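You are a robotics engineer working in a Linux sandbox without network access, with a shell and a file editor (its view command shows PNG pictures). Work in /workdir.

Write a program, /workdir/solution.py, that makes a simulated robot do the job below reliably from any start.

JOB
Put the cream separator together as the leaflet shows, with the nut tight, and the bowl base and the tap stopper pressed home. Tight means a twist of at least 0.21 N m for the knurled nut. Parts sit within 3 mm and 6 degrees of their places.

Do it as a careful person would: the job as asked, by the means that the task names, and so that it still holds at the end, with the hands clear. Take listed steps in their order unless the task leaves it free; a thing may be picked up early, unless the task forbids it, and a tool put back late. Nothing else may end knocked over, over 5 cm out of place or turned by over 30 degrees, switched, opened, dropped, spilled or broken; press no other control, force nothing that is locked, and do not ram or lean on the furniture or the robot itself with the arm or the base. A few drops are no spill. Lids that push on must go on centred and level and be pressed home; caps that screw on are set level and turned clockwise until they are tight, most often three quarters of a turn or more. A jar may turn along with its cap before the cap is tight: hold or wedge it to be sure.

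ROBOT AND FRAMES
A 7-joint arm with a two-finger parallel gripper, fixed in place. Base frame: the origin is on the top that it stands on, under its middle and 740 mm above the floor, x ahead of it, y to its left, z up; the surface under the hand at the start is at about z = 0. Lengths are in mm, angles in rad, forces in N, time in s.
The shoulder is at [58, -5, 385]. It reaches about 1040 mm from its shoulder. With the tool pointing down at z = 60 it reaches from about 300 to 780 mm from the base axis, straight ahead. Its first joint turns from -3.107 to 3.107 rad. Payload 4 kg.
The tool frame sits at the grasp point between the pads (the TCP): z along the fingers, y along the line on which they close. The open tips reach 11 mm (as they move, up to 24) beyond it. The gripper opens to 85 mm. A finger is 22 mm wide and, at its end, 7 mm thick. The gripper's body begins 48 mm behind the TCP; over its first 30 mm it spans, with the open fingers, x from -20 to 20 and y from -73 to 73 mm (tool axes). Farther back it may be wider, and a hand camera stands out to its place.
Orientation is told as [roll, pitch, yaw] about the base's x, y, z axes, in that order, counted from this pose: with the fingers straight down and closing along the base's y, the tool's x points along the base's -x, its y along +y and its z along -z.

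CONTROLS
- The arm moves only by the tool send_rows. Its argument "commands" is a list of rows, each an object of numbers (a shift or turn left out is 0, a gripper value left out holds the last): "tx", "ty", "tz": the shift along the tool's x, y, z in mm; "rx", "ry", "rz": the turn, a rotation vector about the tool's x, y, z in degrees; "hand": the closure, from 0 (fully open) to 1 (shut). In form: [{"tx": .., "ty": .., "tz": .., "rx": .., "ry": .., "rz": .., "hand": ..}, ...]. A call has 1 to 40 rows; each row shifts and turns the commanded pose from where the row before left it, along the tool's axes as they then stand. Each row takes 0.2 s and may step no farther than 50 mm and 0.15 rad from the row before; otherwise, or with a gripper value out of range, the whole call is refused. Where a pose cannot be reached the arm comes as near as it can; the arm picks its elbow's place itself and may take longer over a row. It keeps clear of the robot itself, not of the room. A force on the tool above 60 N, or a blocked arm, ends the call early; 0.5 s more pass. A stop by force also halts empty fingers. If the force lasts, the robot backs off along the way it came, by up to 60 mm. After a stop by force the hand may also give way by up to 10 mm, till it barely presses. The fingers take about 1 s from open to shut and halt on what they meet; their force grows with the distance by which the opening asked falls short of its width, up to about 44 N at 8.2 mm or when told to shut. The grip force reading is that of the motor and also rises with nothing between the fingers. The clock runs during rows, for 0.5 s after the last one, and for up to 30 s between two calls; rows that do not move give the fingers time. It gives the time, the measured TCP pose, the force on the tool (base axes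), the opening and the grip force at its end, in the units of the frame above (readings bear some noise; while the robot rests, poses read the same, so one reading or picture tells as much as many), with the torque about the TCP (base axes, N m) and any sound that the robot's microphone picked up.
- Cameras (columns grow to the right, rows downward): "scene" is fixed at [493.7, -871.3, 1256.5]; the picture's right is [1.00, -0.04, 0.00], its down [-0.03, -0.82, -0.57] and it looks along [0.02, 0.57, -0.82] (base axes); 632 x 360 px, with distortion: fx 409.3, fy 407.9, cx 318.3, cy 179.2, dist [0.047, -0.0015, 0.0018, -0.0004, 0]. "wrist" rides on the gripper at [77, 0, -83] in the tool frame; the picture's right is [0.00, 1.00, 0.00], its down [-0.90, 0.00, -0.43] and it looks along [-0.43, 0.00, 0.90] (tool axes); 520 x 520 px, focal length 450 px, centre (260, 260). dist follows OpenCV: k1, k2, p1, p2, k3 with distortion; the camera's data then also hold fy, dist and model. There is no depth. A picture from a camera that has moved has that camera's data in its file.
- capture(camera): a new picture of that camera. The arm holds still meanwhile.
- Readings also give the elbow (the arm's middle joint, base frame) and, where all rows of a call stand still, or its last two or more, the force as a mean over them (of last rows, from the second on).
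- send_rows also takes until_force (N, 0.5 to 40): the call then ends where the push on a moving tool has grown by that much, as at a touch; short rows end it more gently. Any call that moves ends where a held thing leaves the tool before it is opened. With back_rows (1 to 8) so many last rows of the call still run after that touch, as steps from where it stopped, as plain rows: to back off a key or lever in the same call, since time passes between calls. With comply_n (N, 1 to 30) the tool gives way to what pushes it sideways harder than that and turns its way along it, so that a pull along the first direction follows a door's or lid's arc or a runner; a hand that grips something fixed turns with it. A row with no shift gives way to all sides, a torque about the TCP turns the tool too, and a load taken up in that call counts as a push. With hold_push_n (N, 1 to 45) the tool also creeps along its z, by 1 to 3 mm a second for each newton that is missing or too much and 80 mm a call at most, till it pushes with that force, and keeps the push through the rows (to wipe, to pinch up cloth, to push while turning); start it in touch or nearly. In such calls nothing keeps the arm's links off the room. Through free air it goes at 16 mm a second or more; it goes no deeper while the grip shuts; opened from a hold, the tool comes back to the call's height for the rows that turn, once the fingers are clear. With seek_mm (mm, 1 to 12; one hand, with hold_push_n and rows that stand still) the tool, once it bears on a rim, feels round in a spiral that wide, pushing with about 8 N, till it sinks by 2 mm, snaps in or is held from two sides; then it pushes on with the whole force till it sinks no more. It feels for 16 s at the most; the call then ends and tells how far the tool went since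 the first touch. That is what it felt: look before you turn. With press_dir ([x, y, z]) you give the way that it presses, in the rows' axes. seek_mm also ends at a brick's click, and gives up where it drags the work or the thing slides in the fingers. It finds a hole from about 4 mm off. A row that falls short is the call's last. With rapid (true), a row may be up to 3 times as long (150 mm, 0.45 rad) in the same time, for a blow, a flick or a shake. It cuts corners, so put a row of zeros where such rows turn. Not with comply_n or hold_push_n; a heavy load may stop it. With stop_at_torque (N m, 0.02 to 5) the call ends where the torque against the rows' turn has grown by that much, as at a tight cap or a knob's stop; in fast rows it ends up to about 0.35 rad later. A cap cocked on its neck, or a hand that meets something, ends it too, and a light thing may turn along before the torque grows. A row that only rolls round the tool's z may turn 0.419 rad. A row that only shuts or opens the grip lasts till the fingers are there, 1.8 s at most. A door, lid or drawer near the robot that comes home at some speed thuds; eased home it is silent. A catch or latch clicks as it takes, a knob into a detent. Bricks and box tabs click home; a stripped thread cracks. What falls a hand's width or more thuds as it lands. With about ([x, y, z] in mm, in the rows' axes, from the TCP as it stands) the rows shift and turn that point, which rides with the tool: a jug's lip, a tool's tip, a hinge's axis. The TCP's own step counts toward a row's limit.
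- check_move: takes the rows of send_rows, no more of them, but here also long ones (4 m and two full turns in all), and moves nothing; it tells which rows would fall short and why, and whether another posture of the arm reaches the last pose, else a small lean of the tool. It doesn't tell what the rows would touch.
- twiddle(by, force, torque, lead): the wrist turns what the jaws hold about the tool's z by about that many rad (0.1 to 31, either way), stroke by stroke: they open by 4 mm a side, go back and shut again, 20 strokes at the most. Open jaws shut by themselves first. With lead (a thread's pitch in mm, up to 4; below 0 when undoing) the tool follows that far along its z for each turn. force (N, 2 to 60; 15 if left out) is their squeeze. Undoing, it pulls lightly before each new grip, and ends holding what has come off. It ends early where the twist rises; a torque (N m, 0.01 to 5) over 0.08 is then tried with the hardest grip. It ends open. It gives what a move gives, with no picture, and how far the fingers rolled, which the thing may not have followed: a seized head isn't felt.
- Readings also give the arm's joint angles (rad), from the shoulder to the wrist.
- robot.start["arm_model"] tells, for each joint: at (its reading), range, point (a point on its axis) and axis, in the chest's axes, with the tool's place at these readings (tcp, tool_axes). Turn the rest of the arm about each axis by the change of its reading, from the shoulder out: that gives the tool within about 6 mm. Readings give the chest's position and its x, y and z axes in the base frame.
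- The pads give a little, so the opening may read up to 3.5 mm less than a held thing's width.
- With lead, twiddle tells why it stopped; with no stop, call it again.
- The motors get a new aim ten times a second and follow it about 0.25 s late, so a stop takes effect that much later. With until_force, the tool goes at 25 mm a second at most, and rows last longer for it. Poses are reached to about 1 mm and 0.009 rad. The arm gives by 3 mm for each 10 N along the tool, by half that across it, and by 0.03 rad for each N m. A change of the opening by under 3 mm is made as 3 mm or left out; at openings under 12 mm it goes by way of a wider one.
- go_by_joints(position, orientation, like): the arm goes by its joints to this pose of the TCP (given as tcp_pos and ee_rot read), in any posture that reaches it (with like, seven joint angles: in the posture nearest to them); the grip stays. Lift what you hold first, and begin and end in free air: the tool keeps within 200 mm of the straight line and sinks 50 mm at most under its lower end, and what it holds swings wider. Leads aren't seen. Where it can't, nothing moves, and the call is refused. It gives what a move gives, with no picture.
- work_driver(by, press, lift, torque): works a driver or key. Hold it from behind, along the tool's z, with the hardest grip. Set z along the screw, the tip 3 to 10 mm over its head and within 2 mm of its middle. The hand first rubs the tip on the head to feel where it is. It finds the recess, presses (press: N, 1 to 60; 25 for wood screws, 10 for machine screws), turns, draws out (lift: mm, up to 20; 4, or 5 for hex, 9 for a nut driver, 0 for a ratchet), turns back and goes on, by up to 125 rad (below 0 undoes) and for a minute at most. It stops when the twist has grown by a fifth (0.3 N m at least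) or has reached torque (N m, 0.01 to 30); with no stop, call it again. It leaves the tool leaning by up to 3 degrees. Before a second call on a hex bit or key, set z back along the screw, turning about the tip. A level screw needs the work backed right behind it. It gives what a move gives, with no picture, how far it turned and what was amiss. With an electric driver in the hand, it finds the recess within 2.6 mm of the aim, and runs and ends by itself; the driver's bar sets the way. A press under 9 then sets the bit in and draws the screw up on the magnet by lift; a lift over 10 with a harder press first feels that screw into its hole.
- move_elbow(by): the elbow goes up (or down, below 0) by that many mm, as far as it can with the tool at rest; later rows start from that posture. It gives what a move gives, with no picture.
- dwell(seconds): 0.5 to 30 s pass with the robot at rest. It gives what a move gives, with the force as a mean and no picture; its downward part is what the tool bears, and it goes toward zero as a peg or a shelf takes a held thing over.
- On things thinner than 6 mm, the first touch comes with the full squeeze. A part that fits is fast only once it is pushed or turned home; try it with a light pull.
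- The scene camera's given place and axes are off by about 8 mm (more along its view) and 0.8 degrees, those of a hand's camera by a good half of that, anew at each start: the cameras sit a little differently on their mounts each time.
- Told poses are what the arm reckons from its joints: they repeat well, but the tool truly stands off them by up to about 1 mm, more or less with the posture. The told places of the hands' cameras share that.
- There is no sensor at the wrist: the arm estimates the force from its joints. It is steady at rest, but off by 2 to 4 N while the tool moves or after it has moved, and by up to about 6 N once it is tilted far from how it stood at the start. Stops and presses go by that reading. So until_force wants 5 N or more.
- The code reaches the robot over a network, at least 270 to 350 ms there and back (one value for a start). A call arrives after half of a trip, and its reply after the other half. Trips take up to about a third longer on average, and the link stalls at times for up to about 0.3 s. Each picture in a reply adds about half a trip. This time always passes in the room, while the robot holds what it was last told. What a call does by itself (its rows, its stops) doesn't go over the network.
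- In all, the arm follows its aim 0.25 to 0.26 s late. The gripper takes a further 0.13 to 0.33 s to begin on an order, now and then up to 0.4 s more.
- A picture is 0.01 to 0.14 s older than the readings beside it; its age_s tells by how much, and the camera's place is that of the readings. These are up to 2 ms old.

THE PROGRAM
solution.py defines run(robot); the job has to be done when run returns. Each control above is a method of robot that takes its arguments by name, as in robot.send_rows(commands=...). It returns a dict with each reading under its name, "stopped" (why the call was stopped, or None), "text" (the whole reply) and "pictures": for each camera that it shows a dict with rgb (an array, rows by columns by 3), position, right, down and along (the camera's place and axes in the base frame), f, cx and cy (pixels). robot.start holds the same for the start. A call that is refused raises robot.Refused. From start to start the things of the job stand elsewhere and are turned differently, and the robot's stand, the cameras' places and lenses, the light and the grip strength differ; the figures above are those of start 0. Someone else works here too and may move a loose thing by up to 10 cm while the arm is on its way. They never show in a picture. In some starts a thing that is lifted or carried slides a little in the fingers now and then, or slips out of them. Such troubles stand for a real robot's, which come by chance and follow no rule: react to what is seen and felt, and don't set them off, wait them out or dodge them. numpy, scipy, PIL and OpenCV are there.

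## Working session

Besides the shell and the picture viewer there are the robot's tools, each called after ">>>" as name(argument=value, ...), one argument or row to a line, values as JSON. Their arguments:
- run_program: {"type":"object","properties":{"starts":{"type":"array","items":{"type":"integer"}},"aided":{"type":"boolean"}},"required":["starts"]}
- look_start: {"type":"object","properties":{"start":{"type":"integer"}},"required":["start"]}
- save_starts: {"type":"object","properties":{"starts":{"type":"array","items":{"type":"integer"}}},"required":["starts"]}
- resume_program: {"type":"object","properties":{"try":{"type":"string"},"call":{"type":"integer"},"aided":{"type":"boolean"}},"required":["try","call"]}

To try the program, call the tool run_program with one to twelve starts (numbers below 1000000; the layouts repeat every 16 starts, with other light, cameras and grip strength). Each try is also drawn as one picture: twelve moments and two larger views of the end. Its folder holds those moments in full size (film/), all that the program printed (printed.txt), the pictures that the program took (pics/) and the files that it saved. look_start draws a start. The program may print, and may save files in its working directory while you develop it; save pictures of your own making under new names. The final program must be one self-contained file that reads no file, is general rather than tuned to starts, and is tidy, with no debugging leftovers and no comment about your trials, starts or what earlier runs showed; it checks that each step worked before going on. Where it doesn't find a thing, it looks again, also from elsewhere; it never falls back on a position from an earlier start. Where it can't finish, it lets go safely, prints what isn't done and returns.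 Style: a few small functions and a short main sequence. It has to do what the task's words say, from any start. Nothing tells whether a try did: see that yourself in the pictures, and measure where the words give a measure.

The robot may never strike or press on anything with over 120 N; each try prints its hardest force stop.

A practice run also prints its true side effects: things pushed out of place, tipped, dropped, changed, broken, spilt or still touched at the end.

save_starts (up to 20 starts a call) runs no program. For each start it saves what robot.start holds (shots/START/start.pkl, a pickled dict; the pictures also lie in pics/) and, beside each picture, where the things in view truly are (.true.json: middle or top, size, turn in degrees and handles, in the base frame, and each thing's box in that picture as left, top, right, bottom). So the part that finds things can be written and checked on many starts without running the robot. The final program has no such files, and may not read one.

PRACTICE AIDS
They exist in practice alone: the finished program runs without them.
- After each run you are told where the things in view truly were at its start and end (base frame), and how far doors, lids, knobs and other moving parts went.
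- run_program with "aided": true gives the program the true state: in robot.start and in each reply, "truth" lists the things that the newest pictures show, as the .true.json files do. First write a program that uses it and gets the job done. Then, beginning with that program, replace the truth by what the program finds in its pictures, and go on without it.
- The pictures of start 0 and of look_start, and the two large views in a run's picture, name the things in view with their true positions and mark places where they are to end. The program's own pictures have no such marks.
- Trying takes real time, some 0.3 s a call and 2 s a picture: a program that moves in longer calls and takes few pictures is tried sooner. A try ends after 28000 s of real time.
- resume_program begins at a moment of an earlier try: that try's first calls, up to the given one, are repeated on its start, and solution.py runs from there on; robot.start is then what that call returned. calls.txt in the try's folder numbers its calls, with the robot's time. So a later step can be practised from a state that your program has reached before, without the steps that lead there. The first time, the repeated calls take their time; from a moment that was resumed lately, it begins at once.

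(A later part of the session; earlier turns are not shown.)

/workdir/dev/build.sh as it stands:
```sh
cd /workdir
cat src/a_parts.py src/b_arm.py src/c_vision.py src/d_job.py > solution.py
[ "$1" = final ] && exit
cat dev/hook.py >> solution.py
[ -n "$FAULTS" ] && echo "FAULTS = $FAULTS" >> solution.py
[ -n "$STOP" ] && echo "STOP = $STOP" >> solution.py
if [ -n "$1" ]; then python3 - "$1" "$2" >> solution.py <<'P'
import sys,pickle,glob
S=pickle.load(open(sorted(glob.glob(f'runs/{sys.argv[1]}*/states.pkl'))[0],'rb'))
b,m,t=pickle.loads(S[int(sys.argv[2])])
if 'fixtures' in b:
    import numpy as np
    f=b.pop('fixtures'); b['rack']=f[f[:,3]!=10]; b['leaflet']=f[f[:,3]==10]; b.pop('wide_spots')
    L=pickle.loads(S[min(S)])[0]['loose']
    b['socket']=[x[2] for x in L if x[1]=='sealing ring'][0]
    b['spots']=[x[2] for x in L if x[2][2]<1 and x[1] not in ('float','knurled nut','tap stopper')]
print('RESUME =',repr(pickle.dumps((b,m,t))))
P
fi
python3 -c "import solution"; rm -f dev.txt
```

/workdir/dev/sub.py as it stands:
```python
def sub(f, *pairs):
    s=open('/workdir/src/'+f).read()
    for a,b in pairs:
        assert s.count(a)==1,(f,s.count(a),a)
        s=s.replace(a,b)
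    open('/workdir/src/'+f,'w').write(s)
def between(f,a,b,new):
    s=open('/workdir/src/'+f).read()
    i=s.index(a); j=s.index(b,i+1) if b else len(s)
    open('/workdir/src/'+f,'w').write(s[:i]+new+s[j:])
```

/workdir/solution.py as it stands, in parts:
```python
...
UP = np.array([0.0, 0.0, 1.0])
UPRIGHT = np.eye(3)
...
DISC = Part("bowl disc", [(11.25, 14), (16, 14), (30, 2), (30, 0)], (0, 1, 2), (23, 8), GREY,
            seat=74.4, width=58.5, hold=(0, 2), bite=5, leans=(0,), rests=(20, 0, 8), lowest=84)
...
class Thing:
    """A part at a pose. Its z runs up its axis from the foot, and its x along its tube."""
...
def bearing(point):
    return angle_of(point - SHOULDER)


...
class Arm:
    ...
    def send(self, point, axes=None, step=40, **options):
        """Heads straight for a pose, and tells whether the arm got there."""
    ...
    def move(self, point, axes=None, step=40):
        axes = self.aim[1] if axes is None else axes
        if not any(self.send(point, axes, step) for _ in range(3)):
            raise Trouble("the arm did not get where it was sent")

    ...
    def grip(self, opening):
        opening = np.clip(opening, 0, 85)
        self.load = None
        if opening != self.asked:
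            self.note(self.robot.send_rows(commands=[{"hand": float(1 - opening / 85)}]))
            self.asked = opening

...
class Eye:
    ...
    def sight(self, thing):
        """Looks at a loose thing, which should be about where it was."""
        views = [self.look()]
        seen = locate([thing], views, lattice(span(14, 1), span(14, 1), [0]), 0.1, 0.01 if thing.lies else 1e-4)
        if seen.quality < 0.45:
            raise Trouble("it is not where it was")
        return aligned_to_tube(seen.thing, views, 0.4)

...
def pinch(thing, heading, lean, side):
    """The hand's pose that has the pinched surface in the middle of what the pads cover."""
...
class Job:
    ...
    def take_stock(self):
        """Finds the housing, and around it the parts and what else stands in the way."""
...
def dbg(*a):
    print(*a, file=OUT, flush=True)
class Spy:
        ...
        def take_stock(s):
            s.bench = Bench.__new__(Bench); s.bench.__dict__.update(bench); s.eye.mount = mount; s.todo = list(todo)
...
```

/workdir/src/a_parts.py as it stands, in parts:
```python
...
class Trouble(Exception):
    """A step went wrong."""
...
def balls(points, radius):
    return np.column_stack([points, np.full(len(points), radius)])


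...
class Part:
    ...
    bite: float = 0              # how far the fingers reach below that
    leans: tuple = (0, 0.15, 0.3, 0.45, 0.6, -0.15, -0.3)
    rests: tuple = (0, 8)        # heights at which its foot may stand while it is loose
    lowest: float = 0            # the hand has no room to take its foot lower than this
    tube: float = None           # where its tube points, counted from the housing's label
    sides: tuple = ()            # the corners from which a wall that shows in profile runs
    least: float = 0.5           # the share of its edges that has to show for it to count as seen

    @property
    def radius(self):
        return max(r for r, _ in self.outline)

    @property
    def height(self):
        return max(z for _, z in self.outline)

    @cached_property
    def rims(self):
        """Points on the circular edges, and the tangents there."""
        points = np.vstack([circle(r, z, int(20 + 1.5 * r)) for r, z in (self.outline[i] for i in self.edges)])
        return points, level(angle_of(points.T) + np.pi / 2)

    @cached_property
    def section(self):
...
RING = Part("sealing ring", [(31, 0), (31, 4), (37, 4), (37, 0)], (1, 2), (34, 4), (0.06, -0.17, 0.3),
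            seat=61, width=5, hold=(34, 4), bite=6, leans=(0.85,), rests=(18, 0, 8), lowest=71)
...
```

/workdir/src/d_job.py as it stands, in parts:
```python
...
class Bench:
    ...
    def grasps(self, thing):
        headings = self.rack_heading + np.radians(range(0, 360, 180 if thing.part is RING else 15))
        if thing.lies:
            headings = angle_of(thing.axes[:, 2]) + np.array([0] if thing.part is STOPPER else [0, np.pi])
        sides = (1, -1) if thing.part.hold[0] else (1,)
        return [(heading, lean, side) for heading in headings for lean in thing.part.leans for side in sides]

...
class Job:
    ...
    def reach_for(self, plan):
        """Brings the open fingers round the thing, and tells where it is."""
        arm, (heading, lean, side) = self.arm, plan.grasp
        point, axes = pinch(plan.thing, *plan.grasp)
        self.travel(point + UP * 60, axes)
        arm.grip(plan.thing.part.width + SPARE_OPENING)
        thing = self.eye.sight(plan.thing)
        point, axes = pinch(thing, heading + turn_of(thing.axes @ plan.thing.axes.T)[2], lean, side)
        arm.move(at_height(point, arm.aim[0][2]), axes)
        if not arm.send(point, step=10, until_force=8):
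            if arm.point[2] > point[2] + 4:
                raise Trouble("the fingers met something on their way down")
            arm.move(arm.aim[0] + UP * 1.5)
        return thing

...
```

```bash
cd /workdir; cat runs/038*/dev.txt | cut -c1-200
```

```text
== bowl disc #0 t=0 real=371 cpu=1
  [0] #4 loose NONE q=0.22/0.22 d=[-0.9 -0.9 -0. ] turn=[-0. -0. -0.] at=[ 384.2 -270.9   20.1] 
!! bowl disc: it is not where it was
  [2] #13 seated NONE q=0.67/0.68 d=[-0.2  0.  -3.8] turn=[0.3 0.7 0. ] at=[511.7  45.9  82.7] 
  [4] #18 seated NONE q=0.69/0.70 d=[-0.3  0.2 -4.6] turn=[-0.   0.4 -0. ] at=[511.7  46.   81.9] 
loose 13/13 owl disc[ 329 -324   20] owl disc[ 382 -379   20] ned disc[577 -37   0] owl disc[ 438 -325   20] top disc[ 497 -162   20]
  [13] #39 loose q=0.91/0.91 d=[0.1 0.  0. ] turn=[ 0.  0. -0.] at=[577.  -37.1   0.1] 
  picked cost=4.4 swing=1.63 lean=1.0 side=1 hold=14 w=58.3
  [14] #46 held q=0.46/0.66 d=[-0.6 -1.3  1.7] turn=[-11.4  -0.8   0. ] at=[594.8 -19.9 217.5] 
  lowered ok swing=-1.43 lean=-1.20 dz=-6.2 miss=[0.3 0.5]
loose 13/13 owl disc[601 -60   0] top disc[ 497 -162   20] owl disc[ 382 -379   20] owl disc[ 329 -325   20] owl disc[ 438 -325   20]
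  [23] #74 loose q=0.90/0.90 d=[0.4 0.3 0. ] turn=[0. 0. 0.] at=[601.3 -59.3   0.1] err [-0.7 -0.3  0.1] tilt 0
    #77 send [] p=[603.9, -58.8, 26.7] F=[-0.1, 0.2, 1.6] w=48.0    stopped in row 1: the held thing left the tool
!! bowl disc: the fingers missed it
  [25] #86 seated NONE q=0.67/0.68 d=[-0.  -0.1 -3.7] turn=[0.5 0.3 0. ] at=[511.9  45.8  82.9] err [-0.1 -0.3  0.9] tilt 0
  [27] #91 seated NONE q=0.69/0.69 d=[ 0.  -0.3 -3.6] turn=[ 0.   0.5 -0. ] at=[511.9  45.6  82.9] err [ 0.  -0.4  0.9] tilt 0
loose 13/13 owl disc[ 329 -325   20] owl disc[ 438 -325   20] owl disc[603 -59   0] owl disc[ 382 -379   20] top disc[ 497 -161   20]
  [36] #112 loose q=0.88/0.88 d=[-0.   0.1  0. ] turn=[-0.  0.  0.] at=[603.  -59.3   0.1] err [-1.  -0.3  0.1] tilt 0
!! bowl disc: the fingers missed it
  [38] #124 seated NONE q=0.65/0.66 d=[ 0.1  0.  -3.4] turn=[0.2 0.6 0. ] at=[512.   45.9  83.2] err [ 0.  -0.1  1.2] tilt 0
  [40] #129 seated NONE q=0.69/0.69 d=[-0.  -0.3 -3.4] turn=[-0.4  0.1 -0. ] at=[511.9  45.6  83.1] err [-0.1 -0.4  1.1] tilt 0
loose 13/13 owl disc[ 382 -379   20] owl disc[ 438 -325   20] owl disc[604 -59   0] owl disc[ 329 -324   20] top disc[ 497 -161   20]
  [49] #150 loose q=0.89/0.89 d=[-0.7 -0.1  0. ] turn=[-0.  0.  0.] at=[603.5 -59.3   0.1] err [-1.5 -0.3  0.1] tilt 0
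!! bowl disc: the fingers missed it
  [51] #162 seated NONE q=0.66/0.67 d=[ 0.   0.1 -3.7] turn=[-0.2 -0.1 -0. ] at=[512.   45.9  82.9] err [-0.  -0.1  0.9] tilt 0
  [53] #167 seated NONE q=0.70/0.70 d=[ 0.3 -0.1 -3.4] turn=[ 0.   0.1 -0. ] at=[512.2  45.7  83.1] err [ 0.2 -0.3  1.1] tilt 0
loose 13/13 owl disc[ 438 -325   20] owl disc[606 -59   0] owl disc[ 382 -379   20] owl disc[ 329 -324   20] top disc[ 497 -161   20]
  [62] #188 loose q=0.90/0.90 d=[-0.1 -0.1  0. ] turn=[-0.  0.  0.] at=[605.6 -59.4   0. ] err [-0.4 -0.4  0. ] tilt 0
    #191 send [] p=[608.5, -59.6, 30.0] F=[0.7, 0.0, -0.4] w=49.9    stopped in row 1: the held thing left the tool
!! bowl disc: the fingers missed it
  [64] #200 seated NONE q=0.69/0.69 d=[ 0.1 -0.1 -3.6] turn=[ 0.   0.3 -0. ] at=[512.   45.8  82.9] err [ 0.  -0.2  0.9] tilt 0
  [66] #205 seated NONE q=0.69/0.69 d=[ 0.2 -0.2 -3.7] turn=[ 0.  -0.3  0. ] at=[512.1  45.7  82.8] err [ 0.1 -0.3  0.8] tilt 0
loose 13/13 owl disc[ 329 -325   20] owl disc[ 382 -379   20] owl disc[ 438 -325   20] owl disc[608 -60   0] top disc[ 497 -161   20]
  [75] #226 loose q=0.90/0.90 d=[0.1 0.2 0. ] turn=[0. 0. 0.] at=[607.6 -60.2   0.1] err [-0.4 -0.2  0.1] tilt 0
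!! bowl disc: the fingers missed it
  [77] #238 seated NONE q=0.68/0.69 d=[-0.2 -0.1 -3.9] turn=[-0.1  0.8 -0. ] at=[511.7  45.8  82.7] err [-0.2 -0.2  0.7] tilt 0
  [79] #243 seated NONE q=0.68/0.68 d=[ 0.1 -0.  -3.9] turn=[0.3 0.1 0. ] at=[512.   45.8  82.6] err [ 0.  -0.2  0.6] tilt 0
loose 13/13 owl disc[609 -61   0] owl disc[ 329 -324   20] owl disc[ 382 -379   20] owl disc[ 438 -325   20] top disc[ 497 -162   20]
  [88] #264 loose q=0.89/0.89 d=[-0.4 -0.2  0. ] turn=[-0. -0. -0.] at=[608.3 -61.3   0.1] err [-0.7 -0.3  0.1] tilt 0
    #267 send [] p=[610.1, -61.9, 26.4] F=[2.1, 2.5, -0.1] w=49.6    stopped in row 1: the held thing left the tool
!! bowl disc: the fingers missed it
  [90] #276 seated NONE q=0.67/0.67 d=[ 0.1  0.  -3.4] turn=[ 0.1  0.2 -0. ] at=[512.   45.9  83.2] err [ 0.  -0.1  1.2] tilt 0
  [92] #281 seated NONE q=0.68/0.69 d=[-0.1 -0.1 -4. ] turn=[ 0.5 -0.1  0. ] at=[511.8  45.8  82.5] err [-0.2 -0.3  0.5] tilt 0
!! Stopped: the bowl disc could not be put in. Not done: bowl disc, bowl disc, bowl disc, bowl disc, top disc, bowl hood, knurled nut, milk spout, cream spout, float chamber, float, milk tank, tap sto
end #283 t=1070.7 real=1007 cpu=125
```

```bash
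cd /workdir; STOP=1 bash dev/build.sh 036_start24 193; cat >> solution.py <<'P'
def _run(robot):
    job = Job(robot); job.take_stock(); arm = job.arm
    thing = Thing(DISC, np.array([601.3, -59.3, 0]), UPRIGHT)
    def trial(lean, spare, back, squeeze, head=0.0):
        nonlocal thing
        point, axes = pinch(thing, bearing(thing.foot) + head, lean, 1)
        arm.move(point + UP * 60, axes); arm.grip(DISC.width + 11)
        thing = job.eye.sight(thing)
        point, axes = pinch(thing, bearing(thing.foot) + head, lean, 1)
        arm.move(point + UP * 12, axes); arm.grip(DISC.width + spare)
        arm.send(point - UP * 15, step=5, until_force=6)
        z0 = arm.point[2] - point[2]; f0 = arm.reply['ft_force']; w0 = arm.opening
        if back: arm.move(arm.aim[0] + UP * back)
        arm.grip(DISC.width - squeeze); w1 = arm.opening; z1 = arm.point[2] - point[2]; f1 = arm.reply['ft_force']
        p = arm.aim[0].copy()
        arm.send(p + UP * 40, step=8); w2 = arm.opening
        arm.send(p + UP * 40 + [40, 0, 0], step=30); arm.send(p + UP * 40, step=30); w3 = arm.opening
        r = robot.capture(camera='wrist'); T = [(x['centre'], x['tilt']) for x in r.get('truth') or [] if x['name'] == 'bowl disc' and np.hypot(*(np.array(x['centre']) - thing.foot)[:2]) < 30]
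        dbg(f"TRIAL lean={lean} spare={spare} back={back} squeeze={squeeze}: w0={w0} touch z={z0:.1f} F={f0} closed w={w1} z={z1:.1f} F={f1} lifted {w2} {w3} {T}")
        if w3 > 55: arm.send(p - UP * 3, step=8, until_force=6)
        arm.grip(DISC.width + 11); arm.move(arm.aim[0] + UP * 30)
    for a in [(0, 11, 0, 9), (0, 5, 0, 9), (0, 5, 1, 9), (0, 5, 0, 4), (0, 11, 0, 4), (0, 11, 2, 4), (0.3, 5, 0, 9), (0.3, 11, 0, 4), (0.6, 5, 0, 9)]:
        try: trial(*a)
        except Trouble as t: dbg('trouble', t)
P
python3 -c "import solution"; rm -f dev.txt; sed -n '276,280p' runs/038_start24/calls.txt
```

```text
276 573.1 s send_rows
277 574.6 s send_rows
278 575.0 s capture
279 576.4 s send_rows
280 584.1 s send_rows
```

>>> resume_program(
  try="038_start24",
  call=278,
  aided=true,
)

```text
start 24: the program crashed; ended at 623 s after 33 calls; force stops 0; side effects: sep disc6 is still touched; picture: runs/039_start24/film.png
truly, at the start (base frame, mm): sealing ring middle [323.0, -429.0, 20.0], turned 44.0 degrees; milk distributor middle [597.0, -42.0, 28.0], turned 152.0 degrees; bowl disc middle [382.0, -378.0, 27.0], turned 44.0 degrees; bowl disc middle [438.0, -324.0, 27.0], turned 44.0 degrees; bowl disc middle [494.0, -270.0, 27.0], turned 44.0 degrees; bowl disc middle [550.0, -216.0, 27.0], turned 44.0 degrees; bowl disc middle [329.0, -324.0, 27.0], turned 44.0 degrees; bowl disc middle [385.0, -270.0, 27.0], turned 44.0 degrees; bowl disc middle [441.0, -215.0, 27.0], turned 44.0 degrees; top disc middle [497.0, -161.0, 31.0], turned 44.0 degrees; bowl hood middle [823.0, 123.0, 34.0], turned -161.0 degrees; milk spout middle [635.0, 138.0, 21.0], turned 46.0 degrees; cream spout middle [732.0, 415.0, 23.0], turned -85.0 degrees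; float chamber middle [414.0, -28.0, 19.0], turned -131.0 degrees; float middle [771.0, 212.0, 12.0], turned -112.0 degrees; milk tank middle [199.0, -163.0, 37.0], turned 41.0 degrees
truly, at the end (base frame, mm): sealing ring middle [513.0, 47.0, 63.0], turned 113.0 degrees; milk distributor middle [513.0, 46.0, 94.0], turned 166.0 degrees; bowl disc middle [382.0, -378.0, 27.0], turned 44.0 degrees; bowl disc middle [438.0, -324.0, 27.0], turned 44.0 degrees; bowl disc middle [512.0, 46.0, 89.0], turned 44.0 degrees; bowl disc middle [329.0, -324.0, 27.0], turned 44.0 degrees; bowl disc middle [601.0, -60.0, 7.0], turned -12.0 degrees; bowl disc middle [513.0, 46.0, 85.0], turned 44.0 degrees; top disc middle [497.0, -161.0, 31.0], turned 44.0 degrees; bowl hood middle [823.0, 123.0, 34.0], turned -161.0 degrees; milk spout middle [635.0, 138.0, 21.0], turned 46.0 degrees; cream spout middle [732.0, 415.0, 23.0], turned -85.0 degrees; float chamber middle [413.0, -28.0, 19.0], turned -132.0 degrees; float middle [771.0, 212.0, 12.0], turned -112.0 degrees; milk tank middle [199.0, -163.0, 37.0], turned 41.0 degrees; bowl base middle [513.0, 46.0, 99.0], turned 45.0 degrees
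Traceback (most recent call last):
  File "solution.py", line 1307, in run
    _run(SPY)
    ~~~~^^^^^
  File "solution.py", line 1335, in _run
    try: trial(*a)
         ~~~~~^^^^
  File "solution.py", line 1326, in trial
    arm.grip(DISC.width - squeeze); w1 = arm.opening; z1 = arm.point[2] - point[2]; f1 = arm.reply['ft_force']
    ~~~~~~~~^^^^^^^^^^^^^^^^^^^^^^
  File "solution.py", line 331, in grip
    self.note(self.robot.send_rows(commands=[{"hand": float(1 - opening / 85)}]))
              ~~~~~~~~~~~~~~~~~~~~^^^^^^^^^^^^^^^^^^^^^^^^^^^^^^^^^^^^^^^^^^^^^^
  File "solution.py", line 1199, in f
    if k == 'send_rows' and 'left the' in str(r.get('stopped')): s.fallen = JOB.held.part.name
                                                                            ^^^^^^^^^^^^^
AttributeError: 'NoneType' object has no attribute 'part'
```

```bash
cd /workdir; grep -h "TRIAL\|trouble" runs/039*/dev.txt | cut -c1-230
```

```text
TRIAL lean=0 spare=11 back=0 squeeze=9: w0=69.1 touch z=-3.9 F=[-0.4, -0.2, 2.7] closed w=59.5 z=-1.1 F=[-0.5, 0.8, 6.1] lifted 59.5 59.5 [([601.0, -60.0, 44.0], 0)]
TRIAL lean=0 spare=5 back=0 squeeze=9: w0=63.6 touch z=-2.4 F=[-0.7, -0.9, 2.3] closed w=59.5 z=-1.1 F=[0.8, -0.9, 3.8] lifted 59.5 59.5 [([600.0, -60.0, 46.0], 0)]
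```

```bash
cd /workdir; python3 - <<'P'
import sys; sys.path.insert(0,'dev')
from sub import *
sub('a_parts.py',
("""    @property
    def body(self):
        return balls(self.place""","""    @property
    def is_flat(self):
        \"\"\"Its rim lies so close to the ground that the finger tips have to touch that.\"\"\"
        return self.foot[2] < 12 and self.part.bite > self.part.hold[1]

    @property
    def body(self):
        return balls(self.place"""))
sub('d_job.py',
("""        if not arm.send(point, step=10, until_force=8):
            if arm.point[2] > point[2] + 4:
                raise Trouble("the fingers met something on their way down")
            arm.move(arm.aim[0] + UP * 1.5)
""","""        free = arm.send(point - UP * 12 * thing.is_flat, step=10, until_force=8)
        if arm.point[2] > point[2] + 4:
            raise Trouble("the fingers met something on their way down")
        if not free and not thing.is_flat:
            arm.move(arm.aim[0] + UP * 1.5)
"""),
("""        headings = self.rack_heading + np.radians(range(0, 360, 180 if thing.part is RING else 15))
""","""        racked = thing.part is RING and not thing.is_flat
        headings = self.rack_heading + np.radians(range(0, 360, 180 if racked else 15))
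"""))
s=open('dev/hook.py').read()
s=s.replace("s.fallen = JOB.held.part.name\n            if k != 'capture' and (","s.fallen = JOB.todo[0].name\n            if k != 'capture' and (")
open('dev/hook.py','w').write(s)
P
FAULTS=0.3 bash dev/build.sh
```

```text
(no output)
```

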